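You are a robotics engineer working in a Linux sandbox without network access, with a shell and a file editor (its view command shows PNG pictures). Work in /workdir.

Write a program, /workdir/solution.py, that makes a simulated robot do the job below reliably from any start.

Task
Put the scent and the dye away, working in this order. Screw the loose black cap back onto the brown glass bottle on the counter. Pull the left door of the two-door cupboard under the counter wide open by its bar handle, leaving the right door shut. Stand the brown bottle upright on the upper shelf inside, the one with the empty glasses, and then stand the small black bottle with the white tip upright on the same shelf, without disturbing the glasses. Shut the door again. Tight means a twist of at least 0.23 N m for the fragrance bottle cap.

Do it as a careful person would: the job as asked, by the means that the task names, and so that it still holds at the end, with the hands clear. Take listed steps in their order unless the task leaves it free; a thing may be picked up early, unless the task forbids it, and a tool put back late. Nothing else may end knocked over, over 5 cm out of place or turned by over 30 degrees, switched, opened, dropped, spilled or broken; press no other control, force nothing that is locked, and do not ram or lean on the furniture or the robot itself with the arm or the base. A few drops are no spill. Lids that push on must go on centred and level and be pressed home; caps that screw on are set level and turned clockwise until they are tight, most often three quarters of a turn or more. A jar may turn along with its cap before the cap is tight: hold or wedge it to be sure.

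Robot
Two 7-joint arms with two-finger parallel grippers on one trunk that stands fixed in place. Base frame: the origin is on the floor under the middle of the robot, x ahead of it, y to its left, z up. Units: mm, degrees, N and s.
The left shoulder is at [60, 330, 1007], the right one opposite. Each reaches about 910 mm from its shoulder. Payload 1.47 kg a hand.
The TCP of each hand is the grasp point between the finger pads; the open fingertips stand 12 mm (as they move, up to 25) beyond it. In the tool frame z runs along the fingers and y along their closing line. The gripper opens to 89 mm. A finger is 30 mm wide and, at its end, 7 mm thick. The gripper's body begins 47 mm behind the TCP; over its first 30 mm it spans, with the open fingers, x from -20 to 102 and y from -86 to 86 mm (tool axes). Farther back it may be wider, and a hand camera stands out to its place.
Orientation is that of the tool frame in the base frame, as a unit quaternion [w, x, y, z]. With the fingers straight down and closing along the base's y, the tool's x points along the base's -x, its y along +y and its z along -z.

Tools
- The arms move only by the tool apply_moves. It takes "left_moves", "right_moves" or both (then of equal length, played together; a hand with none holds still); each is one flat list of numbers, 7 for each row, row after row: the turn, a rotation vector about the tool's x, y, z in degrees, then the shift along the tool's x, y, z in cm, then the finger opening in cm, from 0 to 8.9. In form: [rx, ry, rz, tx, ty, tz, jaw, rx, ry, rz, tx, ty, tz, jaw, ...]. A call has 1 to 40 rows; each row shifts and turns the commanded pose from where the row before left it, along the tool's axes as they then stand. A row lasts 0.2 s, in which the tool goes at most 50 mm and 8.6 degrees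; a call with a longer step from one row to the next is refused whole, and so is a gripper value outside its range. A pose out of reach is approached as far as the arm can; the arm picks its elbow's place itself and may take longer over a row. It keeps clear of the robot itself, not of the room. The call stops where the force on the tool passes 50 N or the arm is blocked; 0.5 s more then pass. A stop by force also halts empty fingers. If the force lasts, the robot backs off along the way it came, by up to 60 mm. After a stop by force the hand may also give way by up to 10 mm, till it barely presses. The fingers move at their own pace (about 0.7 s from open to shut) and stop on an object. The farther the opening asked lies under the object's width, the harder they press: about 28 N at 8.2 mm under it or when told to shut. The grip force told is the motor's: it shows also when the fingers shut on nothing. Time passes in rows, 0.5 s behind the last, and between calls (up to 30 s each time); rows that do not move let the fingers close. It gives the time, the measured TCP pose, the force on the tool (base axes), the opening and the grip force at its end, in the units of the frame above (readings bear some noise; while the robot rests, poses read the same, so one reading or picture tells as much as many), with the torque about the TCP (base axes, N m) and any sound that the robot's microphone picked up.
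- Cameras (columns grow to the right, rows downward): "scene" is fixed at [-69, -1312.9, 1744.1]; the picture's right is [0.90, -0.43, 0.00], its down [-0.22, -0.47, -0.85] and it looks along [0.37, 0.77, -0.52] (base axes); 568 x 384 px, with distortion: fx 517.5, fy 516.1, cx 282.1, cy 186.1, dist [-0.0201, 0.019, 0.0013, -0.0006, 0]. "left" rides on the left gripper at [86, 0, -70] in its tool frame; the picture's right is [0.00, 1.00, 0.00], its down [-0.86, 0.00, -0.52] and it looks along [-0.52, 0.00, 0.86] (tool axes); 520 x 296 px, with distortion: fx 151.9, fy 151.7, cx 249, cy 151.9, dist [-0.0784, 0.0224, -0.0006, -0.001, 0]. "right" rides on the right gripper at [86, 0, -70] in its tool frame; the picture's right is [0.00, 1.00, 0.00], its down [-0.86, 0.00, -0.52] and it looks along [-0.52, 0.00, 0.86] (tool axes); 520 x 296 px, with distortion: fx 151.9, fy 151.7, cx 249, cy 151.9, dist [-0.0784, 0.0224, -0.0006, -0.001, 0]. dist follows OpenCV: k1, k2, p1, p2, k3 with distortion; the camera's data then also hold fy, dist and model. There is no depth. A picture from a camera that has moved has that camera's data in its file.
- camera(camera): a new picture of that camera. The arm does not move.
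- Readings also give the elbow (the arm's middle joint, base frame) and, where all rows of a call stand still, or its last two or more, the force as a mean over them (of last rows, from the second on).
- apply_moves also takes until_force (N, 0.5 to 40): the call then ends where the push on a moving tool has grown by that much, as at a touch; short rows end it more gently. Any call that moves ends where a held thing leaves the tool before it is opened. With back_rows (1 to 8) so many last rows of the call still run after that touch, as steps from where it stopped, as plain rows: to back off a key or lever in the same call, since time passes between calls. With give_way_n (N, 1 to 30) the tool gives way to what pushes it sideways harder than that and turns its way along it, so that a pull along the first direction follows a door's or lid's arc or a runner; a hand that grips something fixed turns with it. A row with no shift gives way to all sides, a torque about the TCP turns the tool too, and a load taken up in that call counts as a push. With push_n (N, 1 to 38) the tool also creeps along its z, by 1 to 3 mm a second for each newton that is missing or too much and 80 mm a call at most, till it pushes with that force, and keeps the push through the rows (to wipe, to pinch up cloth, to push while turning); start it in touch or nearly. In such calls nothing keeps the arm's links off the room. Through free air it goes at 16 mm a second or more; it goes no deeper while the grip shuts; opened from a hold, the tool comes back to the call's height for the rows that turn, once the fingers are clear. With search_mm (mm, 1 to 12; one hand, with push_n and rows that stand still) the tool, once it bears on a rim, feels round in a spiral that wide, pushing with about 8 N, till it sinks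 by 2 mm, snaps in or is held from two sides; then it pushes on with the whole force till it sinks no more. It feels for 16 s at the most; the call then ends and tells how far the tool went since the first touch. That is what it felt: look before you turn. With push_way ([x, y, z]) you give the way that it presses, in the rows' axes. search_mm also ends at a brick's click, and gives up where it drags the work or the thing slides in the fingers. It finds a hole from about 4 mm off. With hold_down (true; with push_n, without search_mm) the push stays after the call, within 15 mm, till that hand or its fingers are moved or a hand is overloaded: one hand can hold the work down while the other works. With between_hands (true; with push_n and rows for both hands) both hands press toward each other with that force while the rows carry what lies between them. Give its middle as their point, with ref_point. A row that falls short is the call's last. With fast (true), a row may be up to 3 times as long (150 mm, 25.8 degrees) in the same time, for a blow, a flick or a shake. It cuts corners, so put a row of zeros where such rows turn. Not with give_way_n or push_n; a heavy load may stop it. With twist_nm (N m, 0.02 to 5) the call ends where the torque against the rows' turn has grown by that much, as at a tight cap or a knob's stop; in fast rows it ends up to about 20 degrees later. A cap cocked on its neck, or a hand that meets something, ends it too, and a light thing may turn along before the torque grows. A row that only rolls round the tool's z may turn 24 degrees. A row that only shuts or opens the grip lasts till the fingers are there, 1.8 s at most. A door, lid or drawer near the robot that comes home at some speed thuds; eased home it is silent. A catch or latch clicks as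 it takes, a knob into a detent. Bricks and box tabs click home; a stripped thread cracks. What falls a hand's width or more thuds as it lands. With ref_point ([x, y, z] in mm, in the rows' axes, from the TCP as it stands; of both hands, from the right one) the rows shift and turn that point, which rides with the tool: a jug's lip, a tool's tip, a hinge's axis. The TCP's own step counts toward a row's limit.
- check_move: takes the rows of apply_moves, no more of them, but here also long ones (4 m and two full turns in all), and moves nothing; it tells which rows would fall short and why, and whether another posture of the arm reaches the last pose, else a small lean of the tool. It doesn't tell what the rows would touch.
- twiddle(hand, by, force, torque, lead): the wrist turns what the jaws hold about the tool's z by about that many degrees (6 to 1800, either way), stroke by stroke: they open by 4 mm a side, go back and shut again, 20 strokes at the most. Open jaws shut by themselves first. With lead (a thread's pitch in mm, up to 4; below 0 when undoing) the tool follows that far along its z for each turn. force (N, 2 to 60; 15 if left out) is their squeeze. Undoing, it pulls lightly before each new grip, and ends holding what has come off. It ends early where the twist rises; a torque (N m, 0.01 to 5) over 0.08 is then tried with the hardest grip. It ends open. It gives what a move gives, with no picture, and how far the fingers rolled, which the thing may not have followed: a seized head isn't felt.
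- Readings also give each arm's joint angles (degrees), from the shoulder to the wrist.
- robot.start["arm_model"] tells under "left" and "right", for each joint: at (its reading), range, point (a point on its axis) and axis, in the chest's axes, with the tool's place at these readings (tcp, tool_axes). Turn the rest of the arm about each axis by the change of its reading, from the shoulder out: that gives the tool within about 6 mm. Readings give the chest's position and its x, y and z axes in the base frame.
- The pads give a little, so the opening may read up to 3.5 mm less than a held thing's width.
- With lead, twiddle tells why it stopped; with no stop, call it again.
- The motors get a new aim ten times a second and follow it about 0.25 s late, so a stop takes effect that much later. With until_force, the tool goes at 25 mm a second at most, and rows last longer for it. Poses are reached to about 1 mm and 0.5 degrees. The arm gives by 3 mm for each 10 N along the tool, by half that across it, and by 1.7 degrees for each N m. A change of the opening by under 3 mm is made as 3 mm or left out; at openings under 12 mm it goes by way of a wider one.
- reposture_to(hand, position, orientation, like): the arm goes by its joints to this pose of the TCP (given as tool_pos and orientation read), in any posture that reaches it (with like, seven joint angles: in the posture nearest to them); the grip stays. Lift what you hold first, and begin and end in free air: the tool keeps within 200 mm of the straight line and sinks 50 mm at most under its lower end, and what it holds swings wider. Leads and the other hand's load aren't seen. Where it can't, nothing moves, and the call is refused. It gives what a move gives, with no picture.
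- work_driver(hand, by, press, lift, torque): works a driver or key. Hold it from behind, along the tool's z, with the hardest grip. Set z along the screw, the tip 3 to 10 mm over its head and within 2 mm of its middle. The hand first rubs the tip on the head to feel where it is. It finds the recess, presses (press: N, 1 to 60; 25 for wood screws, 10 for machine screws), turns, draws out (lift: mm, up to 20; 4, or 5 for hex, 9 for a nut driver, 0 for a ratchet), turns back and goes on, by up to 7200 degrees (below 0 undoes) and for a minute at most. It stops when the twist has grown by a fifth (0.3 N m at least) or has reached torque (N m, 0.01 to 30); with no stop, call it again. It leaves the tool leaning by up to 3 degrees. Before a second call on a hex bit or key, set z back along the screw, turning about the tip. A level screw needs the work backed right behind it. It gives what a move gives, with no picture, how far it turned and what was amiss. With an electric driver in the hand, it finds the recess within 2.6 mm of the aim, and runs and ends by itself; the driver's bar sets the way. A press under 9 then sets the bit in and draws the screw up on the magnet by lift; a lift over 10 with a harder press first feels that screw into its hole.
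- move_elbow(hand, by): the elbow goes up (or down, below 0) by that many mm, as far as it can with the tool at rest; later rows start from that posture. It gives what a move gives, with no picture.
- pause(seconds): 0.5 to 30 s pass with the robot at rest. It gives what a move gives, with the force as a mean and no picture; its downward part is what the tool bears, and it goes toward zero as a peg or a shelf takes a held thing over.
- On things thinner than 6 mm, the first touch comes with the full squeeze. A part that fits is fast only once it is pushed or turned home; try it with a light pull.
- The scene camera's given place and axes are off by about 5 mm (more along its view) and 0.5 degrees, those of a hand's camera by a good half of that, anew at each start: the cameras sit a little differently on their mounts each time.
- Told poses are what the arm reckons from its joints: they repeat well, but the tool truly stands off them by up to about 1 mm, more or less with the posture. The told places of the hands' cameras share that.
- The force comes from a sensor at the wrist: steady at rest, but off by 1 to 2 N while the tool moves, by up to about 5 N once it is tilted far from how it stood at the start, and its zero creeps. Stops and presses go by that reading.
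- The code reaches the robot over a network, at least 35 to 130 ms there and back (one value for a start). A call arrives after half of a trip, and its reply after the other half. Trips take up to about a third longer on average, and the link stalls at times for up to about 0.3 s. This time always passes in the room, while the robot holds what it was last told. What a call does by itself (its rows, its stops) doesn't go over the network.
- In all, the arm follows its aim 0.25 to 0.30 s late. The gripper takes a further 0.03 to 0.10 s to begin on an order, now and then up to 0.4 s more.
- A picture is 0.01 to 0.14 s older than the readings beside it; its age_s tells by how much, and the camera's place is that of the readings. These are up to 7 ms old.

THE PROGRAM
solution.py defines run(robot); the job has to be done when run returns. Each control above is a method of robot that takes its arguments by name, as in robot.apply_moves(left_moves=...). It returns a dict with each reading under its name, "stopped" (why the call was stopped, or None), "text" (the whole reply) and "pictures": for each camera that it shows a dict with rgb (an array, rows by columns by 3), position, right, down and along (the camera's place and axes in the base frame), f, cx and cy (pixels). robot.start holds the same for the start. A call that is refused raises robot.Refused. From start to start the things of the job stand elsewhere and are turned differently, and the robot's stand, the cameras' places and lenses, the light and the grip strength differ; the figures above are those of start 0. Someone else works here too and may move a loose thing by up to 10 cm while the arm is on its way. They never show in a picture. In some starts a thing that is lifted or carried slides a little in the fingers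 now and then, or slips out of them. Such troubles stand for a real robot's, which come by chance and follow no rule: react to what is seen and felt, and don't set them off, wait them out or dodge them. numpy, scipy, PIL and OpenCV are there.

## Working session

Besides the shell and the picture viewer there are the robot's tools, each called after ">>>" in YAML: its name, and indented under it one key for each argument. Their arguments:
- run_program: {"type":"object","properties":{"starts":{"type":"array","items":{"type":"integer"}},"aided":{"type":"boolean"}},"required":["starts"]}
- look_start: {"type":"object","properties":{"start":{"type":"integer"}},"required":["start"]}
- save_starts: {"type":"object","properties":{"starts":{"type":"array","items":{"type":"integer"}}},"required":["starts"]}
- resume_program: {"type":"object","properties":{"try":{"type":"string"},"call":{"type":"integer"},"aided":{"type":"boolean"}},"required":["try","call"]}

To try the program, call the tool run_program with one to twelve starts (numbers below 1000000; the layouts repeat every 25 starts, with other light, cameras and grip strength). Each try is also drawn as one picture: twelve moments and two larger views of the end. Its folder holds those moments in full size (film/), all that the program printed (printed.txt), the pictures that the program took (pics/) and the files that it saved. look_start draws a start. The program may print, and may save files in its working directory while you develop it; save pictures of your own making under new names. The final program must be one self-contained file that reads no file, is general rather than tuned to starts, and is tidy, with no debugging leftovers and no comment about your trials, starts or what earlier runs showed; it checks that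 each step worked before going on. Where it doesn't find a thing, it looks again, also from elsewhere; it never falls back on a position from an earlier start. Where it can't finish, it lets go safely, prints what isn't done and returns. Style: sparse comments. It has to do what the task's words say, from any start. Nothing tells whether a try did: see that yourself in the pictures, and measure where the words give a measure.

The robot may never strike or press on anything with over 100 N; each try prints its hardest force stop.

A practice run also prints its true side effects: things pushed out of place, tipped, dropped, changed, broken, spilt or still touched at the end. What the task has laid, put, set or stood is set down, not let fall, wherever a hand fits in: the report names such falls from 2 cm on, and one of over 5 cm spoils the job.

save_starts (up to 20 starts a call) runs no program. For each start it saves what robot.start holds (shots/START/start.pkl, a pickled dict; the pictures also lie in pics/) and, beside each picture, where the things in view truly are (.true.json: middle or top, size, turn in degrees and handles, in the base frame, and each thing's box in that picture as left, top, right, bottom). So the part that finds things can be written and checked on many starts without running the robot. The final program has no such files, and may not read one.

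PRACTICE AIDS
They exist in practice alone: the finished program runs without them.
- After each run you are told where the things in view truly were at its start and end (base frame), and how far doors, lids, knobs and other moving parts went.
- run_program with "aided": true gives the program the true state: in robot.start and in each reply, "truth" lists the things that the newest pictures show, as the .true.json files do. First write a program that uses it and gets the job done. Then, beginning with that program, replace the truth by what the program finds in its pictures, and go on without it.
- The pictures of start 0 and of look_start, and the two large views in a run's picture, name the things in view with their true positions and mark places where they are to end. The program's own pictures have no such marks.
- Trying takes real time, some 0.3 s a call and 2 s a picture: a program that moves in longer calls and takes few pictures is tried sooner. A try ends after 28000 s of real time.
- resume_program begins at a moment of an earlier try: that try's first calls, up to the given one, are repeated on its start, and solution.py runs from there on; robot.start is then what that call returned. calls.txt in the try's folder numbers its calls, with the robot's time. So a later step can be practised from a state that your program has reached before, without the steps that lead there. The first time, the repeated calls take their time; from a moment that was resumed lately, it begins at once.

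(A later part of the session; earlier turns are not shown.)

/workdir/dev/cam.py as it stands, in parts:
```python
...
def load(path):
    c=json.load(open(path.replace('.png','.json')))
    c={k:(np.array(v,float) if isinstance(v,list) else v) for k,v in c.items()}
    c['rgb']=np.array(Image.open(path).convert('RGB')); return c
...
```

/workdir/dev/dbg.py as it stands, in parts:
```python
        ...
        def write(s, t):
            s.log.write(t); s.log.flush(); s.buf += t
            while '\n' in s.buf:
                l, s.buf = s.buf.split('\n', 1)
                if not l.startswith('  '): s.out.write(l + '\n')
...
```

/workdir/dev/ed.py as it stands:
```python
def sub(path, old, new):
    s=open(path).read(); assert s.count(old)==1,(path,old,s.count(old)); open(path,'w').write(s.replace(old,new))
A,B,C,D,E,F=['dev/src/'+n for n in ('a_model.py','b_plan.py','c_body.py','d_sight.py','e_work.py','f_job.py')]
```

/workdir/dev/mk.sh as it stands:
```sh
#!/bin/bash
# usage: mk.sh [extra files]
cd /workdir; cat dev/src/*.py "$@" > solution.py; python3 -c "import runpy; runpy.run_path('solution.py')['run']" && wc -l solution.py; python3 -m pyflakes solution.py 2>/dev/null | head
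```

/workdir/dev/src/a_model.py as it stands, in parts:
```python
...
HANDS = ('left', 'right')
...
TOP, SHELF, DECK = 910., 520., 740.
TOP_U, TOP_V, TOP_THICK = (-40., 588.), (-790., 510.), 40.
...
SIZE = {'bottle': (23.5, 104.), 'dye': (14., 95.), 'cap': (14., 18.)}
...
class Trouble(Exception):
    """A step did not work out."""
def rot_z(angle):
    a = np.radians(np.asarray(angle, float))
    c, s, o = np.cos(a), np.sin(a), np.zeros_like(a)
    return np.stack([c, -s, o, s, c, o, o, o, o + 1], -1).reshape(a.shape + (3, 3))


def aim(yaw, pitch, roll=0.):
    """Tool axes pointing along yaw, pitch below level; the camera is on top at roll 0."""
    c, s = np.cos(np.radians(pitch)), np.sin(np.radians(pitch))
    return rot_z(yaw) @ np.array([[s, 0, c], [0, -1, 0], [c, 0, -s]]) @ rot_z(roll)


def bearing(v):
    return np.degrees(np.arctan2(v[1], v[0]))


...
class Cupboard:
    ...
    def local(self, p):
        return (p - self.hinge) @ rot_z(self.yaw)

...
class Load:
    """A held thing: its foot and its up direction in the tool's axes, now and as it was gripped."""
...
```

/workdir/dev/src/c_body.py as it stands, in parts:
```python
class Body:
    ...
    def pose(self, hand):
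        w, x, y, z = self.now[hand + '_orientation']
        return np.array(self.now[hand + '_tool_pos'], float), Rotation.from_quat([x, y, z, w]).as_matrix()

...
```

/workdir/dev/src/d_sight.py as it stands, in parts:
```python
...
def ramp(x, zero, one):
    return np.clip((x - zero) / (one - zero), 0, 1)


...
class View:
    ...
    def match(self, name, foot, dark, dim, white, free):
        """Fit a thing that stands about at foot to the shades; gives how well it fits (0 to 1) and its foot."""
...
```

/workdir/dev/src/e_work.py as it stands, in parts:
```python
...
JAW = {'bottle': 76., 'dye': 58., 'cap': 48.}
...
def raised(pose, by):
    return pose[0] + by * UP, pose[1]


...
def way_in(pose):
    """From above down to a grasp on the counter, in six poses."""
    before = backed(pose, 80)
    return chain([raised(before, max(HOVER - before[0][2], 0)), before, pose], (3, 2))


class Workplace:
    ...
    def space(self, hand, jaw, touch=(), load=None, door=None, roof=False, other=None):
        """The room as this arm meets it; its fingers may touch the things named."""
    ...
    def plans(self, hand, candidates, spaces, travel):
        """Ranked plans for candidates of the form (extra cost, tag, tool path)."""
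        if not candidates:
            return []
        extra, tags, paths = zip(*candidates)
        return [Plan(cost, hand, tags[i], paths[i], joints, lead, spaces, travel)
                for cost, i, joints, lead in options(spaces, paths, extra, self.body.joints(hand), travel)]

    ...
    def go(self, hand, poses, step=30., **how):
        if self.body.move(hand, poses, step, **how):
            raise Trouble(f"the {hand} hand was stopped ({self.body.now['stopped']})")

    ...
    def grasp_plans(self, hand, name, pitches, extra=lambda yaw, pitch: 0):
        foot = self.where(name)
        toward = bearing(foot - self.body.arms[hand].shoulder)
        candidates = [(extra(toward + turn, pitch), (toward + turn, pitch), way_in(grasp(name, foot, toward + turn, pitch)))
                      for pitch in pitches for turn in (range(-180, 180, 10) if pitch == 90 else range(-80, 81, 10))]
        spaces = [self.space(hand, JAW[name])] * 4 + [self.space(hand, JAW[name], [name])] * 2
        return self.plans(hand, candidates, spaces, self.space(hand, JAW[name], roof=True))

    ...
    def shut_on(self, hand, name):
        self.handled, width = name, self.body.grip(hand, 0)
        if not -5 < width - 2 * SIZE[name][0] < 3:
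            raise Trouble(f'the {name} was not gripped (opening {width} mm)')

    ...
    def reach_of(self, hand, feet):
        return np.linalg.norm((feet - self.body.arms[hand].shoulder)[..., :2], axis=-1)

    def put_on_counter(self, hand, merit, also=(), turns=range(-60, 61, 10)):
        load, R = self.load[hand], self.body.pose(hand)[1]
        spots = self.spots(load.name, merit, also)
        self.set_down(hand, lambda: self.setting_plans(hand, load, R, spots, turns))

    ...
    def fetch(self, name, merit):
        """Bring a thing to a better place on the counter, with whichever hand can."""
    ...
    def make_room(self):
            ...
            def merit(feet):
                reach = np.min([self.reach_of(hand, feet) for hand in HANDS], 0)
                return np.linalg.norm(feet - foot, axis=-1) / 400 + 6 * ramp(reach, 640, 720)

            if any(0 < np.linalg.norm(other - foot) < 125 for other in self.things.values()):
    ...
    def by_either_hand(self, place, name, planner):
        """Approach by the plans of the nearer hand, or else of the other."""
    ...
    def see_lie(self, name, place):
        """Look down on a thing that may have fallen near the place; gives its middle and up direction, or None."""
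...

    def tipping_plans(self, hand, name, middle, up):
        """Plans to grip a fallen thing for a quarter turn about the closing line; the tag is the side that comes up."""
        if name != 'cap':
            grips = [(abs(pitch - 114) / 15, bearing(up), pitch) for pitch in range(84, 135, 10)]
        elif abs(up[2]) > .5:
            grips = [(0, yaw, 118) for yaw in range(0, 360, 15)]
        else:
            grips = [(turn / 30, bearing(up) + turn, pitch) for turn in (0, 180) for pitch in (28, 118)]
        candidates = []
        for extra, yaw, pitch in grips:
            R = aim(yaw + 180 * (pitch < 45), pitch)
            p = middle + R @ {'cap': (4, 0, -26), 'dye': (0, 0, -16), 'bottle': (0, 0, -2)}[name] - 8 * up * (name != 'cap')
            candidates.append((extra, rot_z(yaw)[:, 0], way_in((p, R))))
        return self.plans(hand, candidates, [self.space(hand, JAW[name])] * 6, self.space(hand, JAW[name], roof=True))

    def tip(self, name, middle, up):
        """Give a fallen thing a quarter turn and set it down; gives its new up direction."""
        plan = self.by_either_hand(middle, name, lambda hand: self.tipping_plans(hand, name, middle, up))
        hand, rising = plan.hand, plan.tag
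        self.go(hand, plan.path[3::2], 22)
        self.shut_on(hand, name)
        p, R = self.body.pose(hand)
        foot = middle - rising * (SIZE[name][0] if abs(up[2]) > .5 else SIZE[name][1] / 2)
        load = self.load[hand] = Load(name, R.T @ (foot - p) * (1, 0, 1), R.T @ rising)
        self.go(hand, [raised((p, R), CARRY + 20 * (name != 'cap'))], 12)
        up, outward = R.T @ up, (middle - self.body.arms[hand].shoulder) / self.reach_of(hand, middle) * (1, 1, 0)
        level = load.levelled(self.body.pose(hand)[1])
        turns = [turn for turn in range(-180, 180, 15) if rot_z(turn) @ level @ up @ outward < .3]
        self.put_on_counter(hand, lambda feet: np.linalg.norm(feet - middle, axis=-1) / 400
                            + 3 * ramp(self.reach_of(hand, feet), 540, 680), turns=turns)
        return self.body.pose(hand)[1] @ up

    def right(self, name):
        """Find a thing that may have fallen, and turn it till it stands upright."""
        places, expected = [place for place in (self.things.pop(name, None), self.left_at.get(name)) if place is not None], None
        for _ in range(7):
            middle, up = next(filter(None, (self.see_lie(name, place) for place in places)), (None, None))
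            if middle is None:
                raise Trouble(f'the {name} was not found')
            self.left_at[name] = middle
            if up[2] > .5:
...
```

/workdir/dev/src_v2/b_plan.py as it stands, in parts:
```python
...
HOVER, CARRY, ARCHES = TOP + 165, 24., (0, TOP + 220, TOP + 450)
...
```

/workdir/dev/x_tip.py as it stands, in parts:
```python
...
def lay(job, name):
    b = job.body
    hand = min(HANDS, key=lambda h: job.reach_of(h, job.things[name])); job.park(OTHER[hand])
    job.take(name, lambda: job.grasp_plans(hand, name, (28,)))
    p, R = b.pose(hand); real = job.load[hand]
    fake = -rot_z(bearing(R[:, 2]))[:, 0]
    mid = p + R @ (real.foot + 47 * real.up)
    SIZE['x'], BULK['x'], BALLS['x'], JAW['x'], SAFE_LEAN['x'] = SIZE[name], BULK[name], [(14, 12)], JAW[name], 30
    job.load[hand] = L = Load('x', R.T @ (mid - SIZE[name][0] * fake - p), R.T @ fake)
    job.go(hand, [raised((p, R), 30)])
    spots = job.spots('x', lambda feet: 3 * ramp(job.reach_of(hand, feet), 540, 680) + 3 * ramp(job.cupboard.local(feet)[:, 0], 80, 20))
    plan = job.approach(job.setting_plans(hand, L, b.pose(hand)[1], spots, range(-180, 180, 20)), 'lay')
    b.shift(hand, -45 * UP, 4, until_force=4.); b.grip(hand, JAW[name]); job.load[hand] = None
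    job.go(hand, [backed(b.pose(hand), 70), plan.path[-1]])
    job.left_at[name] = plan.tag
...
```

```bash
cd /workdir; cat > /tmp/e.py <<'E'
exec(open('dev/ed.py').read())
s=open(E).read(); a=s.index('    def tipping_plans(')
s=s[:a]+'''    def tipping_plans(self, hand, name, middle, up):
        """Plans to grip a fallen thing for a quarter turn about the closing line; the tag is the side that comes up."""
        if name != 'cap':
            offset = 0, 0, SIZE[name][0] * 1.5 - 37
            grips = [(abs(pitch - 114) / 15, bearing(up), pitch) for pitch in range(84, 135, 10)]
        elif up[2]:
            offset, grips = (4.5, 0, -22), [(0, yaw, 100) for yaw in range(0, 360, 15)]
        else:
            offset, grips = (9, 0, -18), [(turn / 30, bearing(up) + turn, 100) for turn in (0, 180)]
        candidates = [(extra, rot_z(yaw)[:, 0], way_in((middle + aim(yaw, pitch) @ offset - 8 * up * (name != 'cap'), aim(yaw, pitch))))
                      for extra, yaw, pitch in grips]
        return self.plans(hand, candidates, [self.space(hand, JAW[name])] * 6, self.space(hand, JAW[name], roof=True))

    def tip(self, name, middle, up):
        """Give a fallen thing a quarter turn and set it down where the hand has room; gives its new up direction."""
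        plan = self.by_either_hand(middle, name, lambda hand: self.tipping_plans(hand, name, middle, up))
        hand, rising = plan.hand, plan.tag
        self.go(hand, plan.path[3::2], 22)
        self.shut_on(hand, name)
        p, R = self.body.pose(hand)
        foot = middle - rising * (SIZE[name][0] if up[2] else SIZE[name][1] / 2)
        self.load[hand] = Load(name, R.T @ (foot - p) * (1, 0, 1), R.T @ rising)
        self.go(hand, [raised((p, R), CARRY + 20 * (name != 'cap'))], 12)

        def merit(feet):
            inward = self.cupboard.local(feet)[:, 0] - TOP_U[0]
            return np.abs(self.reach_of(hand, feet) - 590) / 80 + 4 * (inward > 65) + np.linalg.norm(feet - middle, axis=-1) / 600

        self.put_on_counter(hand, merit, turns=range(-180, 180, 15))
        return self.body.pose(hand)[1] @ R.T @ up

    def right(self, name):
        """Find a thing that may have fallen, and turn it till it stands upright."""
        places = [place for place in (self.things.pop(name, None), self.left_at[name]) if place is not None]
        expected = places[0]
        for _ in range(7):
            middle, up = next(filter(None, (self.see_lie(name, place) for place in places)), (None, None))
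            if middle is None:
                raise Trouble(f'the {name} was not found')
            self.left_at[name] = middle
            if up[2] > 0:
                self.things[name] = np.r_[middle[:2], TOP]
                return
            if up[2] and self.least_reach(middle) > 660:
                self.things[name] = np.r_[middle[:2], TOP]
                self.fetch(name, lambda feet: np.abs(self.least_reach(feet) - 590) / 80)
            else:
                alike = name == 'cap' and not up[2]  # the ends of a lying cap look alike from above
                expected = self.tip(name, middle, -up if alike and up @ expected < 0 else up)
            places = [self.things.pop(name)]
        raise Trouble(f'the {name} could not be stood up')
'''
open(E,'w').write(s)
sub(E,'''    def put_on_counter(''','''    def least_reach(self, feet):
        return np.min([self.reach_of(hand, feet) for hand in HANDS], 0)

    def put_on_counter(''')
sub(E,'''                reach = np.min([self.reach_of(hand, feet) for hand in HANDS], 0)
                return np.linalg.norm(feet - foot, axis=-1) / 400 + 6 * ramp(reach, 640, 720)
''','''                return np.linalg.norm(feet - foot, axis=-1) / 400 + 6 * ramp(self.least_reach(feet), 640, 720)
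''')
sub('dev/x_tip.py',"[(14, 12)]","[(14, 6)]")
sub('dev/x_tip.py',"grasp_plans(hand, name, (28,))","grasp_plans(hand, name, (20,))")
sub('dev/x_tip.py',"fake = -rot_z(bearing(R[:, 2]))[:, 0]","fake = -rot_z(bearing(R[:, 2]))[:, 0]; R0 = R")
sub('dev/x_tip.py',"Load('x', R.T @ (mid - SIZE[name][0] * fake - p), R.T @ fake)","Load('x', R.T @ (mid - (SIZE[name][0] + 12 * (name == 'dye')) * fake - p), R.T @ fake)")
E
python3 /tmp/e.py; dev/mk.sh dev/dbg.py dev/x_tip.py
```

```text
2097 solution.py
```

```bash
cd /workdir; sed -i "s/(SIZE\[name\]\[0\] + 12 \* (name == 'dye'))/30/; s/grasp_plans(hand, name, (20,))/grasp_plans(hand, name, (28,))/" dev/x_tip.py; dev/mk.sh dev/dbg.py dev/x_tip.py
```

```text
2097 solution.py
```

>>> run_program:
  starts: [2,21,5,17]
  aided: true

```text
start 2: the program crashed; ended at 60 s after 19 calls; force stops 0; side effects: oil lemon/cap on the floor; picture: runs/041_start2/film.png
truly, at the start (base frame, mm): lemon fragrance bottle middle [565.0, 49.0, 960.0], turned 38.0 degrees; left wax counter cupboard door middle [582.0, 36.0, 510.0], turned to 0.0 degrees (shut 0.0, open 94.0); dye bottle middle [717.0, 80.0, 954.0], turned -90.0 degrees; fragrance bottle cap middle [660.0, -170.0, 919.0], turned -90.0 degrees
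truly, at the end (base frame, mm): lemon fragrance bottle middle [565.0, 49.0, 960.0], turned 38.0 degrees; left wax counter cupboard door middle [582.0, 36.0, 510.0], turned to 0.0 degrees (shut 0.0, open 94.0); dye bottle middle [717.0, 80.0, 954.0], turned -90.0 degrees; dropper cap middle [717.0, 80.0, 989.0], turned -90.0 degrees; candle wick middle [937.0, 34.0, 973.0], turned 30.0 degrees; candle wick middle [953.0, 20.0, 973.0], turned -90.0 degrees; candle wick middle [952.0, 52.0, 973.0], turned -10.0 degrees; decoration mould middle [950.0, -274.0, 921.0], turned -78.0 degrees; wick tin middle [953.0, 36.0, 940.0], turned -90.0 degrees; candle wick middle [969.0, 36.0, 973.0], turned -50.0 degrees
truly, parts that move: left wax counter cupboard door turns from 0 (shut) to 94 (open) degrees: 0 at the start, 0 to 0 on the way, 0 at the end
Traceback (most recent call last):
  File "solution.py", line 2058, in run
    _run(robot)
    ~~~~^^^^^^^
  File "solution.py", line 2088, in _run
    job.tip('cap', middle, up * np.sign(up @ new))
    ~~~~~~~^^^^^^^^^^^^^^^^^^^^^^^^^^^^^^^^^^^^^^^
  File "solution.py", line 1458, in tip
    self.put_on_counter(hand, merit, turns=range(-180, 180, 15))
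    ~~~~~~~~~~~~~~~~~~~^^^^^^^^^^^^^^^^^^^^^^^^^^^^^^^^^^^^^^^^^
  File "solution.py", line 1357, in put_on_counter
    self.set_down(hand, lambda: self.setting_plans(hand, load, R, spots, turns))
    ~~~~~~~~~~~~~^^^^^^^^^^^^^^^^^^^^^^^^^^^^^^^^^^^^^^^^^^^^^^^^^^^^^^^^^^^^^^^
  File "solution.py", line 1290, in set_down
    plan = self.approach(planner(), f'to set the {load.name} down')
  File "solution.py", line 2027, in _approach2
    p = _approach(self, plans, purpose)
  File "solution.py", line 1141, in approach
    self.go(plan.hand, thinned([self.body.pose(plan.hand)] + plan.lead), 45)
    ~~~~~~~^^^^^^^^^^^^^^^^^^^^^^^^^^^^^^^^^^^^^^^^^^^^^^^^^^^^^^^^^^^^^^^^^
  File "solution.py", line 1163, in go
    raise Trouble(f"the {hand} hand was stopped ({self.body.now['stopped']})")
<run_path>.Trouble: the right hand was stopped (stopped in row 16 (right hand): the held thing left the tool; the commanded pose is now the measured one)

start 21: the program crashed; ended at 205 s after 89 calls; force stops 0; side effects: dye red tipped; dye red was dropped, not set down; picture: runs/041_start21/film.png
truly, at the start (base frame, mm): lemon fragrance bottle middle [647.0, 126.0, 960.0], turned -133.0 degrees; left wax counter cupboard door middle [582.0, 136.0, 510.0], turned to 0.0 degrees (shut 0.0, open 94.0); dye bottle middle [709.0, 180.0, 954.0], turned -90.0 degrees
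truly, at the end (base frame, mm): lemon fragrance bottle middle [647.0, 126.0, 960.0], turned -133.0 degrees; left wax counter cupboard door middle [582.0, 136.0, 510.0], turned to 0.0 degrees (shut 0.0, open 94.0); dye bottle middle [272.0, 237.0, 13.0], turned -111.0 degrees; fragrance bottle cap middle [589.0, -68.0, 919.0], turned -44.0 degrees; candle wick middle [937.0, 134.0, 973.0], turned 30.0 degrees; candle wick middle [952.0, 152.0, 973.0], turned -10.0 degrees; candle wick middle [953.0, 120.0, 973.0], turned -90.0 degrees; wick tin middle [953.0, 136.0, 940.0], turned -90.0 degrees; candle wick middle [969.0, 136.0, 973.0], turned -50.0 degrees
truly, parts that move: left wax counter cupboard door turns from 0 (shut) to 94 (open) degrees: 0 at the start, 0 to 0 on the way, 0 at the end; top wax counter drawer slides from 0 (shut) to 475 (open) mm: 0 at the start, 0 to 0 on the way, 0 at the end; second wax counter drawer slides from 0 (shut) to 475 (open) mm: 0 at the start, 0 to 0 on the way, 0 at the end
--- inverted?
recovered True
Trouble: the dye keeps sliding.
recovered False
Traceback (most recent call last):
  File "solution.py", line 2058, in run
    _run(robot)
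    ~~~~^^^^^^^
  File "solution.py", line 2095, in _run
    job.start_cap(); job.tighten_cap()
    ~~~~~~~~~~~~~^^
  File "solution.py", line 1594, in start_cap
    self.arrange()
    ~~~~~~~~~~~~^^
  File "solution.py", line 1558, in arrange
    self.fetch('bottle', for_bottle)
    ~~~~~~~~~~^^^^^^^^^^^^^^^^^^^^^^
  File "solution.py", line 1385, in fetch
    hand = self.take(name, lambda: [plan for hand in hands for plan in self.grasp_plans(hand, name, pitches, fitting(hand))])
  File "solution.py", line 1264, in take
    hand = self.close_in(name, planner).hand
           ~~~~~~~~~~~~~^^^^^^^^^^^^^^^
  File "solution.py", line 1208, in close_in
    if not self.look(plan.hand, name):
           ~~~~~~~~~^^^^^^^^^^^^^^^^^
  File "solution.py", line 2021, in _look2
    try: return _look(self, hand, wanted, again)
                ~~~~~^^^^^^^^^^^^^^^^^^^^^^^^^^^
  File "solution.py", line 1103, in look
    still &= self.look(hand, wanted, False)
             ~~~~~~~~~^^^^^^^^^^^^^^^^^^^^^
  File "solution.py", line 2021, in _look2
    try: return _look(self, hand, wanted, again)
                ~~~~~^^^^^^^^^^^^^^^^^^^^^^^^^^^
  File "solution.py", line 1107, in look
    raise Trouble(f'the {name} is not where it was')
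<run_path>.Trouble: the bottle is not where it was

start 5: the program crashed; ended at 20 s after 4 calls; force stops 0; side effects: none; picture: runs/041_start5/film.png
truly, at the start (base frame, mm): lemon fragrance bottle middle [794.0, 555.0, 960.0], turned 130.0 degrees; left wax counter cupboard door middle [598.0, 437.0, 510.0], turned to 0.0 degrees (shut 0.0, open 94.0); dye bottle middle [710.0, 611.0, 954.0], turned -45.0 degrees
truly, at the end (base frame, mm): lemon fragrance bottle middle [794.0, 555.0, 960.0], turned 130.0 degrees; left wax counter cupboard door middle [598.0, 437.0, 510.0], turned to 0.0 degrees (shut 0.0, open 94.0); dye bottle middle [710.0, 611.0, 954.0], turned -45.0 degrees
truly, parts that move: left wax counter cupboard door turns from 0 (shut) to 94 (open) degrees: 0 at the start, 0 to 0 on the way, 0 at the end
Traceback (most recent call last):
  File "solution.py", line 2058, in run
    _run(robot)
    ~~~~^^^^^^^
  File "solution.py", line 2086, in _run
    new = job.tip('cap', middle, -UP)
  File "solution.py", line 1445, in tip
    plan = self.by_either_hand(middle, name, lambda hand: self.tipping_plans(hand, name, middle, up))
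  File "solution.py", line 1409, in by_either_hand
    raise NoWay(f'no way was found to the {name}')
<run_path>.NoWay: no way was found to the cap

start 17: the program ran to its end; ended at 426 s after 216 calls; force stops 0; side effects: none; picture: runs/041_start17/film.png
truly, at the start (base frame, mm): lemon fragrance bottle middle [468.0, -823.0, 960.0], turned 115.0 degrees; left wax counter cupboard door middle [508.0, -527.0, 510.0], turned to 0.0 degrees (shut 0.0, open 94.0); dye bottle middle [678.0, -636.0, 954.0], turned -135.0 degrees
truly, at the end (base frame, mm): lemon fragrance bottle middle [177.0, -889.0, 960.0], turned 160.0 degrees; left wax counter cupboard door middle [508.0, -527.0, 510.0], turned to 0.0 degrees (shut 0.0, open 94.0); dye bottle middle [643.0, -421.0, 954.0], turned -118.0 degrees; fragrance bottle cap middle [177.0, -889.0, 1006.0], turned -170.0 degrees
truly, parts that move: left wax counter cupboard door turns from 0 (shut) to 94 (open) degrees: 0 at the start, 0 to 0 on the way, 0 at the end; right wax counter cupboard door turns from 0 (shut) to 94 (open) degrees: 0 at the start, 0 to 0 on the way, 0 at the end; top wax counter drawer slides from 0 (shut) to 475 (open) mm: 0 at the start, 0 to 0 on the way, 0 at the end
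--- inverted?
recovered True
recovered True
recovered True
```

```bash
cd /workdir; grep -v '   fit' runs/041_start2/log.txt | cut -c1-200 | tail -24; echo; grep -n 'lay' runs/041_start21/log.txt; awk '/ lay /{f=1} f' runs/041_start21/log.txt | cut -c1-200 | head -60
```

```text
  > right to the cap n260 cost 0.4 lead True tag  q [ 45.   3. -39. 104.  27.  51. -51.] dev 3.3
    true r B[565, 49, 960]/0 D[717, 80, 954]/0 C[660, -170, 919]/0
   lie cap (array([ 662. , -167.1,  918.5]), array([0., 0., 1.]))
   #4 t19.5 apply_ r22  p[645.9, -151.6, 1075.0] F[0.0, -0.2, 0.0] T[0.03, -0.01, 0.01] w47.5/0 
  > right to the cap n250 cost 1.0 lead True tag [-1.  1.  0.] q [  39.   27.  -28.   67.    4.   83. -121.] dev 0.6
   #5 t21.5 apply_ r7  p[656.2, -161.3, 939.4] F[-0.2, 0.1, -0.2] T[-0.01, -0.03, 0.01] w47.5/0 
   #6 t22.5 apply_ r1  p[656.3, -161.2, 939.2] F[0.0, 0.0, 0.0] T[0.0, 0.0, 0.01] w27.2/28 
   #7 t23.7 apply_ r3  p[656.3, -161.5, 962.9] F[0.0, -0.1, -0.1] T[0.0, -0.01, 0.01] w27.2/28 
   #8 t31.6 apply_ r30  p[571.6, -125.0, 955.8] F[0.2, 0.3, 0.1] T[-0.02, 0.02, -0.04] w27.2/28 
  > right to set the cap down n187 cost 2.9 lead True tag [ 592. -125.  910.] q [ 79.  35. -42. 143.  40. -58.  11.] dev 6.7
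   #9 t33.9 apply_ r11 {'until_force': 4.0} p[571.8, -124.6, 933.3] F[0.1, 0.3, 0.7] T[-0.01, -0.03, -0.03] w27.2/28 stopped in row 8 (right hand): the force on the tool changed by as muc
   #10 t34.9 apply_ r1  p[571.8, -124.7, 933.2] F[-0.2, 0.1, 0.0] T[-0.01, -0.02, -0.01] w47.5/0 
   #11 t36.1 apply_ r3  p[502.7, -125.1, 945.7] F[0.0, 0.0, 0.1] T[0.0, 0.0, 0.01] w47.5/0 
   #12 t37.7 apply_ r5  p[492.4, -124.6, 1073.9] F[-0.1, 0.3, -0.2] T[-0.01, -0.04, -0.05] w47.5/0 
   #13 t43.9 apply_ r24  p[592.9, -160.1, 1086.5] F[0.0, 0.1, 0.0] T[-0.03, 0.0, 0.01] w47.5/0 
  > right to the cap n270 cost 0.8 lead True tag  q [ 31.  13. -30.  89.  38.  81. -94.] dev 10.4
    true r B[565, 49, 960]/0 D[717, 80, 954]/0 C[592, -124, 924]/90
   lie cap (array([ 591.5, -121.2,  924. ]), array([1., 0., 0.]))
   #15 t50.5 apply_ r22  p[617.3, -121.1, 1075.8] F[0.0, -0.2, -0.3] T[0.03, -0.01, -0.01] w47.5/0 
  > right to the cap n39 cost 2.7 lead True tag [1. 0. 0.] q [ 30.  51. -42.  27.  35. 118.  10.] dev 3.6
   #16 t52.5 apply_ r7  p[603.3, -120.1, 939.9] F[0.3, 0.0, 0.0] T[0.0, 0.03, -0.01] w47.5/0 
   #17 t53.5 apply_ r1  p[603.0, -120.1, 939.4] F[0.2, 0.0, -0.2] T[-0.01, 0.04, 0.0] w27.5/28 
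   #18 t54.7 apply_ r3  p[603.3, -120.8, 963.4] F[0.0, 0.0, -0.2] T[-0.01, 0.01, -0.01] w27.5/28 
   #19 t59.6 apply_ r22  p[585.8, -121.1, 1080.0] F[0.0, 0.1, -0.2] T[-0.02, -0.03, -0.02] w0.0/21 stopped in row 16 (right hand): the held thing left the tool; the comm heard: thud

90:  > left lay n257 cost 2.3 lead True tag [653. 331. 910.] q [  63.   51.  -78.   93.   26.   64. -117.] dev 0.3
  > left lay n257 cost 2.3 lead True tag [653. 331. 910.] q [  63.   51.  -78.   93.   26.   64. -117.] dev 0.3
   #50 t112.0 apply_ l12 {'until_force': 4.0} p[654.7, 339.5, 939.7] F[0.8, -0.3, 1.1] T[0.05, 0.12, 0.06] w25.6/28 stopped in row 9 (left hand): the force on the tool changed by as much
   #51 t113.2 apply_ l1  p[655.7, 338.8, 939.7] F[1.0, -0.6, 0.4] T[0.09, 0.15, 0.09] w58.3/0 
   #52 t115.1 apply_ l6  p[646.2, 301.7, 1075.1] F[0.7, -0.2, -0.3] T[0.05, 0.09, 0.05] w58.3/0 
   truth [('dye btle', [652.0, 340.0, 923.0], 160.0, 92)]
    true s B[647, 126, 960]/0 D[652, 340, 923]/92 C[589, -68, 919]/0
    true l B[647, 126, 960]/0 D[652, 340, 923]/92 C[589, -68, 919]/0
    true r D[652, 340, 923]/92 C[589, -68, 919]/0
   #57 t119.1 apply_ r10  p[419.4, -112.0, 1177.1] F[0.1, 0.3, 0.1] T[-0.03, 0.02, 0.01] w88.9/0 
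  > right to look over the counter n233 cost 0.2 lead True tag  q [-42. -38.  46. 106.  34.  88. -28.] dev 0.4
    true r D[652, 340, 923]/92 C[589, -68, 919]/0
    true s B[647, 126, 960]/0 D[652, 340, 923]/92 C[589, -68, 919]/0
   #60 t125.0 apply_ l18  p[439.3, 150.4, 1176.5] F[0.0, 0.4, -0.2] T[-0.04, -0.01, -0.02] w88.9/0 
  > left to look over the counter n208 cost 0.5 lead True tag  q [ 112.   53. -133.  103.   50.  101.  -39.] dev 0.4
    true l B[647, 126, 960]/0 D[652, 340, 923]/92 C[589, -68, 919]/0
    true s B[647, 126, 960]/0 D[652, 340, 923]/92 C[589, -68, 919]/0
   #63 t128.2 apply_ r5  p[573.5, -19.2, 1177.4] F[0.3, -0.3, 0.1] T[0.04, 0.04, 0.03] w88.9/0 
  > right to look over the counter n173 cost 0.4 lead True tag  q [-74. -24.  87.  90.  34.  63. -20.] dev 0.6
    true r B[647, 126, 960]/0 D[652, 340, 923]/92 C[589, -68, 919]/0
    true s B[647, 126, 960]/0 D[652, 340, 923]/92 C[589, -68, 919]/0
   #66 t136.3 apply_ l28  p[603.1, 74.8, 1177.3] F[-0.3, -0.8, 0.6] T[0.15, 0.01, 0.07] w88.9/0 
  > left to look over the counter n43 cost 2.2 lead True tag  q [ 101.   21.  -91.   90.   30.   62. -168.] dev 2.6
    true l B[647, 126, 960]/0 D[652, 340, 923]/92 C[589, -68, 919]/0
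    true s B[647, 126, 960]/0 D[652, 340, 923]/92 C[589, -68, 919]/0
   survey (array([573.1, 320.8,   0. ]), -0.2) {'bottle': [650.4, 124.7], 'cap': [589.1, -69.3]}
   #69 t142.7 apply_ r14  p[309.0, -369.5, 1245.9] F[0.2, 0.3, 0.1] T[-0.04, 0.03, 0.01] w88.9/0 
  > right to park the right hand n339 cost 0.5 lead True tag  q [-52. -35.  21.  97.  13. 116. -29.] dev 0.5
   #70 t149.6 apply_ l28  p[621.3, 347.9, 1086.8] F[-0.2, -1.7, 0.2] T[0.23, 0.0, 0.11] w58.0/0 
  > left to the dye n261 cost 0.6 lead True tag  q [  79.   26. -102.  107.   55.   66.  -68.] dev 3.4
    true l B[647, 126, 960]/0 D[652, 340, 923]/92
   fit dye [-2.1  9.5 -0.7] 0.26
   fit dye [  -8.2  -18.3 -104.3] 0.56
   fit dye [-27.4  28.5  -0.4] 0.24
   fit dye [-21.9 -15.3 151.6] 0.29
   fit dye [-19.8 -29.8   0.8] 0.19
   fit dye [ -3.  -16.8 -18.4] 0.2
   fit dye [-35.5 -13.1   0.9] 0.21
   fit dye [ 17.    1.  -89.4] 0.25
   fit dye [ 37.7 -47.5   1. ] 0.14
   fit dye [-10.  -21.7  87.6] 0.2
   fit dye [-11.   -9.5  -0.6] 0.22
   fit dye [-31.7  14.1 -32.2] 0.23
   fit dye [-7.1 -3.  -0.5] 0.29
   fit dye [-12.4  22.6 -85.3] 0.35
   fit dye [-20.   42.5  -1. ] 0.3
   fit dye [-17.1  19.4 -77.2] 0.33
   fit dye [-19.6  39.6   0.9] 0.29
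   fit dye [-16.4  31.7 -76.7] 0.32
   lie dye (array([657.4, 338.4, 924. ]), array([-0.2, -1. ,  0. ]))
   #72 t164.1 apply_ l18  p[649.7, 309.0, 1075.4] F[0.3, -0.2, -0.3] T[0.05, 0.05, 0.01] w58.0/0 
  > left to the dye n144 cost 1.1 lead True tag [-0. -1.  0.] q [  58.   39.  -73.   77.   15.   81. -112.] dev 0.7
   #73 t166.1 apply_ l7  p[658.0, 340.0, 938.5] F[0.8, -0.5, 0.1] T[0.09, 0.11, 0.06] w58.0/0 
   #74 t167.4 apply_ l1  p[657.7, 339.4, 939.7] F[1.3, -0.8, 3.1] T[0.06, 0.04, 0.04] w27.4/28 
   #75 t168.8 apply_ l4  p[657.3, 339.8, 982.6] F[0.9, -0.7, -0.4] T[0.11, 0.14, 0.06] w27.4/28 
   #76 t175.7 apply_ l24  p[580.9, 518.7, 980.7] F[-0.3, -3.2, -0.5] T[0.19, -0.03, 0.38] w26.6/28 
  > left to set the dye down n300 cost 1.6 lead True tag [594. 511. 910.] q [  24.   13.  -66.  126.   93.   68. -126.] dev 0.3
    true l B[647, 126, 960]/0 D[595, 510, 982]/2
   fit dye [  8.9 -14.   -1.    1.5] 0.17
   #78 t179.7 apply_ l2  p[572.3, 521.5, 983.8] F[0.2, -2.9, -0.5] T[0.08, 0.0, 0.37] w26.6/28 
  > left to set the dye down n260 cost 1.5 lead True tag [594. 511. 910.] q [  16.   18.  -62.  129.  104.   83. -135.] dev 0.5
```

View /workdir/runs/041_start2/film.png

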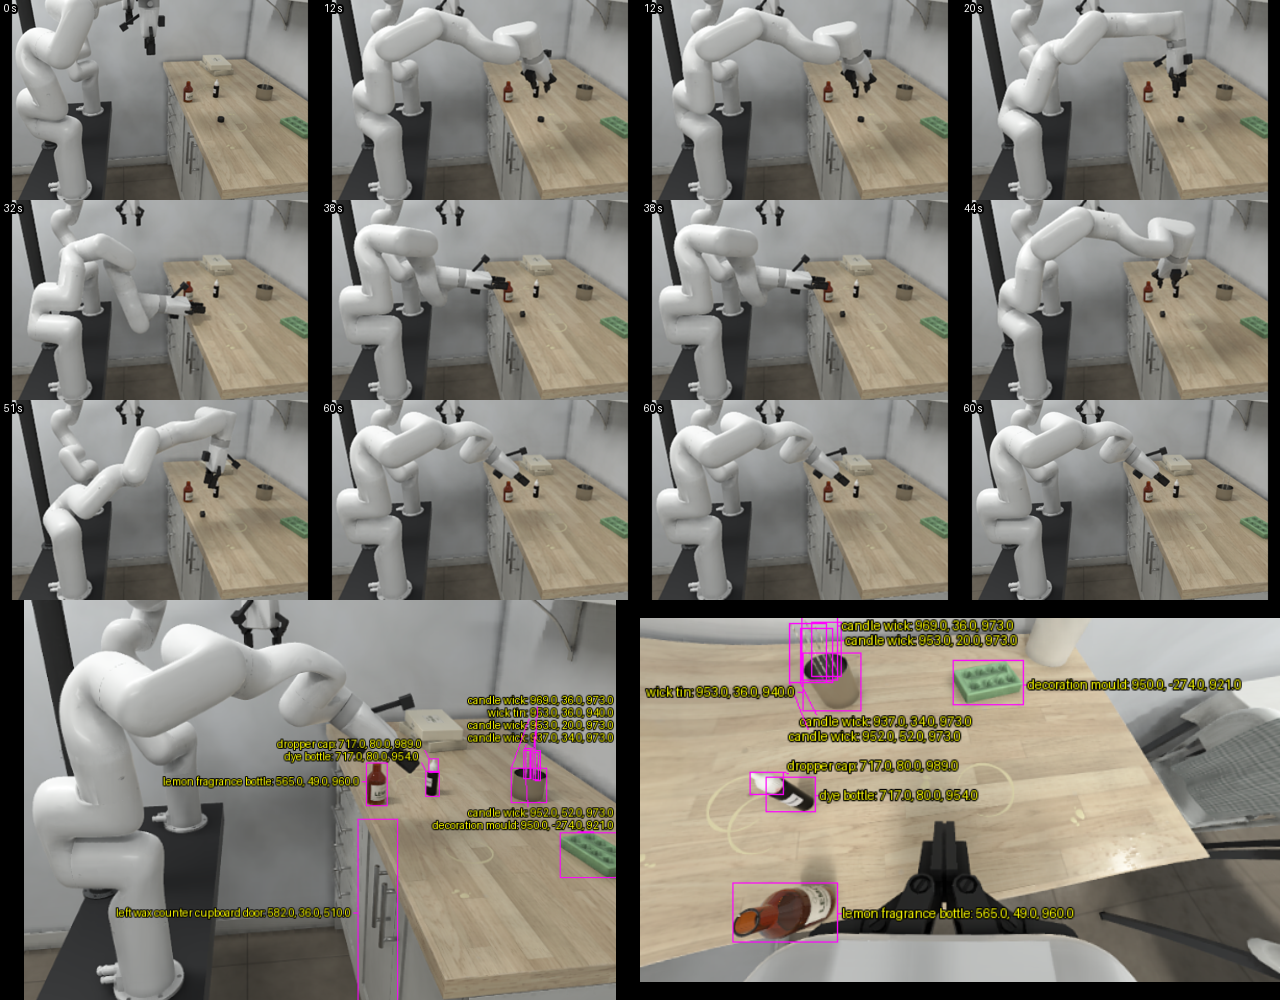

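```bash
cd /workdir; awk '/#76 /{f=1} f' runs/041_start21/log.txt | grep -v '   #' | cut -c1-150 | head -18; ls runs/041_start21/pics/*.png | tail -9; awk '/ lay /{f=1} f' runs/041_start17/log.txt | grep -v '   #' | grep -A12 'lie dye\|lie bottle' | cut -c1-150 | head -50
```

```text
  > left to set the dye down n300 cost 1.6 lead True tag [594. 511. 910.] q [  24.   13.  -66.  126.   93.   68. -126.] dev 0.3
    true l B[647, 126, 960]/0 D[595, 510, 982]/2
   fit dye [  8.9 -14.   -1.    1.5] 0.17
  > left to set the dye down n260 cost 1.5 lead True tag [594. 511. 910.] q [  16.   18.  -62.  129.  104.   83. -135.] dev 0.5
    true l B[647, 126, 960]/0 D[586, 513, 988]/11
   fit dye [-2.  -4.3 -1.   1.6] 0.15
  > left to set the dye down n278 cost 1.4 lead True tag [594. 511. 910.] q [  22.   14.  -65.  127.   96.   71. -129.] dev 0.6
    true l B[647, 126, 960]/0 D[592, 511, 980]/2
   fit dye [  9.1 -14.   -1.    2. ] 0.15
  > left to set the dye down n274 cost 1.5 lead True tag [594. 511. 910.] q [  16.   17.  -62.  129.  103.   82. -135.] dev 0.5
    true l B[647, 126, 960]/0 D[586, 514, 989]/10
   fit dye [-1.2 -4.6 -1.   1.5] 0.14
Trouble: the dye keeps sliding.
recovered False
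   truth [('dye btle', [586.0, 514.0, 989.0], -54.0, 10)]
  > left to park the left hand n339 cost 0.9 lead True tag  q [  18.  -47.  -18.  109.   -2.  100. -127.] dev 1.2
  > left to the bottle n624 cost 1.1 lead True tag [-69.  28.] q [  26.    7.  -31.  110.   73.   67. -108.] dev 0.7
    true l B[647, 126, 960]/0 D[272, 237, 13]/92 C[589, -68, 919]/0
runs/041_start21/pics/083_scene.png
runs/041_start21/pics/087_left.png
runs/041_start21/pics/095_left.png
runs/041_start21/pics/097_left.png
runs/041_start21/pics/099_left.png
runs/041_start21/pics/102_left.png
runs/041_start21/pics/103_scene.png
runs/041_start21/pics/107_left.png
runs/041_start21/pics/109_left.png
   lie dye (array([ 483.2, -654.5,  924. ]), array([-1. ,  0.1,  0. ]))
  > right to the dye n114 cost 2.1 lead False tag [-1.  0.  0.] q [-22. -10. -22. 116.  14.  55. 135.] dev 1.4
  > right to set the dye down n294 cost 1.2 lead True tag [ 642. -420.  910.] q [  8.  15.   4. 115. -79.  65. 124.] dev 1.3
    true r B[468, -823, 960]/0 D[643, -422, 973]/3
   fit dye [ 2.5  3.1  1.  -1.2] 0.35
    true r B[468, -823, 960]/0 D[643, -422, 955]/2
   fit dye [ 2.2  3.1  1.  -1.4] 0.36
    true r B[468, -823, 960]/0 D[643, -421, 954]/0
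   fit dye [-2.8  3.2  0.2] 0.48
  > right to the dye n280 cost 0.3 lead True tag  q [  4.   5.   0.  98. -31.  65.  75.] dev 0.1
    true r B[468, -823, 960]/0 D[643, -421, 954]/0
   fit dye [-4.2  0.2 -1. ] 0.59
   fit dye [ -5.4   1.7 -30.8] 0.16
   lie dye (array([ 640.5, -418.8,  956.5]), array([0., 0., 1.]))
recovered True
   truth [('dye btle', [643.0, -421.0, 954.0], -118.0, 0)]
  > right to the bottle n287 cost 1.0 lead True tag [-110.   28.] q [-11.  19. -18.  94. -60.  72. 106.] dev 0.6
    true r B[468, -823, 960]/0 D[643, -421, 954]/0 C[173, -888, 919]/0
   fit open bottle [ 0.6  0.3 -0.6] 0.5
   look 105 bottle {'bottle': [468.9, -820.8], 'cap': [179.8, -887.4], 'dye': [640.5, -418.8]}
    true r B[468, -823, 960]/0 D[643, -421, 954]/0 C[173, -888, 919]/0
   fit open bottle [1.3 2.2 1. ] 0.59
   look 107 bottle {'bottle': [469.1, -818.7], 'cap': [179.8, -887.4], 'dye': [640.5, -418.8]}
    true r B[468, -823, 960]/0 D[643, -421, 954]/0 C[173, -888, 919]/0
   fit open bottle [-1.1  0.9  0.5] 0.63
    true r B[468, -823, 984]/0 D[643, -421, 954]/0 C[173, -888, 919]/0
--
   lie bottle (array([ 480.3, -654.1,  933.5]), array([-0.9, -0.3,  0. ]))
  > right to the bottle n105 cost 1.0 lead True tag [-1. -0.  0.] q [-34.  -1. -15. 105.  24.  68. 105.] dev 0.3
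  > right to set the bottle down n311 cost 1.8 lead True tag [ 177. -888.  910.] q [-31.  22. -30. 109. -62.  67. 122.] dev 1.4
    true r B[177, -889, 985]/1 D[643, -421, 954]/0 C[176, -890, 1031]/1
   fit bottle [-0.   2.2  1.  -1.4] 0.4
    true r B[177, -889, 960]/1 D[643, -421, 954]/0 C[176, -890, 1006]/1
   fit bottle [-0.3  2.1  0.8 -1. ] 0.48
    true r B[177, -889, 960]/0 D[643, -421, 954]/0 C[177, -889, 1006]/0
   fit bottle [ 2.4  2.4 -0.4] 0.61
  > right to the bottle n281 cost 0.3 lead True tag  q [-39.  14. -28.  87. -25.  78.  89.] dev 0.3
    true r B[177, -889, 960]/0 D[643, -421, 954]/0 C[177, -889, 1006]/0
   fit bottle [ 0.5 -1.2  0.4] 0.71
   fit bottle [ -1.8   7.6 -47. ] 0.24
   lie bottle (array([ 179.7, -886.2,  962.4]), array([0., 0., 1.]))
recovered True
   truth [('lemontle', [177.0, -889.0, 960.0], 160.0, 0), ('fragrcap', [177.0, -889.0, 1006.0], -170.0, 0)]
```

```bash
cd /workdir; python3 - <<'E'
import re,glob,numpy as np
S={}
for f in glob.glob('runs/03[2-7]_start*/log.txt'):
    for l in open(f):
        m=re.match(r'   fit ([a-z ]+) \[(.*)\] (.*)',l)
        if m:
            x=m.group(2).split(); S.setdefault((m.group(1),len(x)),[]).append((float(m.group(3)),f[5:17],m.group(2)))
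for k,v in S.items():
    v.sort(); print(k,len(v),np.percentile([a[0] for a in v],[0,5,25,50,100]),v[:4])
E
```

```text
('bottle', 3) 70 [0.12   0.4045 0.46   0.495  0.63  ] [(0.12, '037_start55/', '-1.5 -5.5 -6. '), (0.36, '037_start48/', ' 0.3 -4.9 -5.8'), (0.38, '036_start15/', ' 4.2  2.3 -5.2'), (0.4, '037_start25/', '-1.4  3.6 -6. ')]
('bottle', 4) 121 [0.42 0.43 0.47 0.49 0.62] [(0.42, '036_start19/', ' 1.6 -2.  -0.7 -1.4'), (0.42, '036_start21/', ' 0.3  0.1  0.2 -1.1'), (0.42, '036_start21/', ' 8.9  0.6  0.2 -0.1'), (0.42, '037_start25/', ' 0.2  0.1  0.1 -1.7')]
('dye', 3) 54 [0.35  0.393 0.44  0.475 0.61 ] [(0.35, '036_start21/', '-4.8 -1.1  5.5'), (0.37, '037_start48/', ' 0.4 -2.8 -5. '), (0.38, '037_start25/', '-3.7 -2.   1.9'), (0.4, '037_start42/', ' 0.7  0.5 -2.6')]
('dye', 4) 81 [0.32 0.4  0.47 0.52 0.63] [(0.32, '036_start21/', '2.1 0.3 0.2 0.4'), (0.37, '036_start24/', '-0.3  0.   0.2 -0.4'), (0.37, '037_start25/', ' 1.5 -1.3  0.   0.7'), (0.39, '036_start21/', ' 2.2 -1.9  0.   1.8')]
('open bottle', 3) 54 [0.33  0.46  0.49  0.545 0.69 ] [(0.33, '036_start13/', '-6.  -4.9  0.3'), (0.44, '037_start48/', ' 2.5 -3.  -5. '), (0.46, '036_start18/', '-1.1 -0.  -1.1'), (0.46, '036_start21/', '-0.7 -2.1  1.1')]
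('open bottle', 4) 83 [0.36  0.382 0.55  0.59  0.71 ] [(0.36, '037_start29/', '24.4  6.4  0.1 -1.5'), (0.37, '037_start29/', '24.3  6.1  0.4 -1.4'), (0.37, '037_start29/', '25.7  5.8 -0.8 -1.6'), (0.37, '037_start55/', '24.6 -7.   0.6  1.8')]
```

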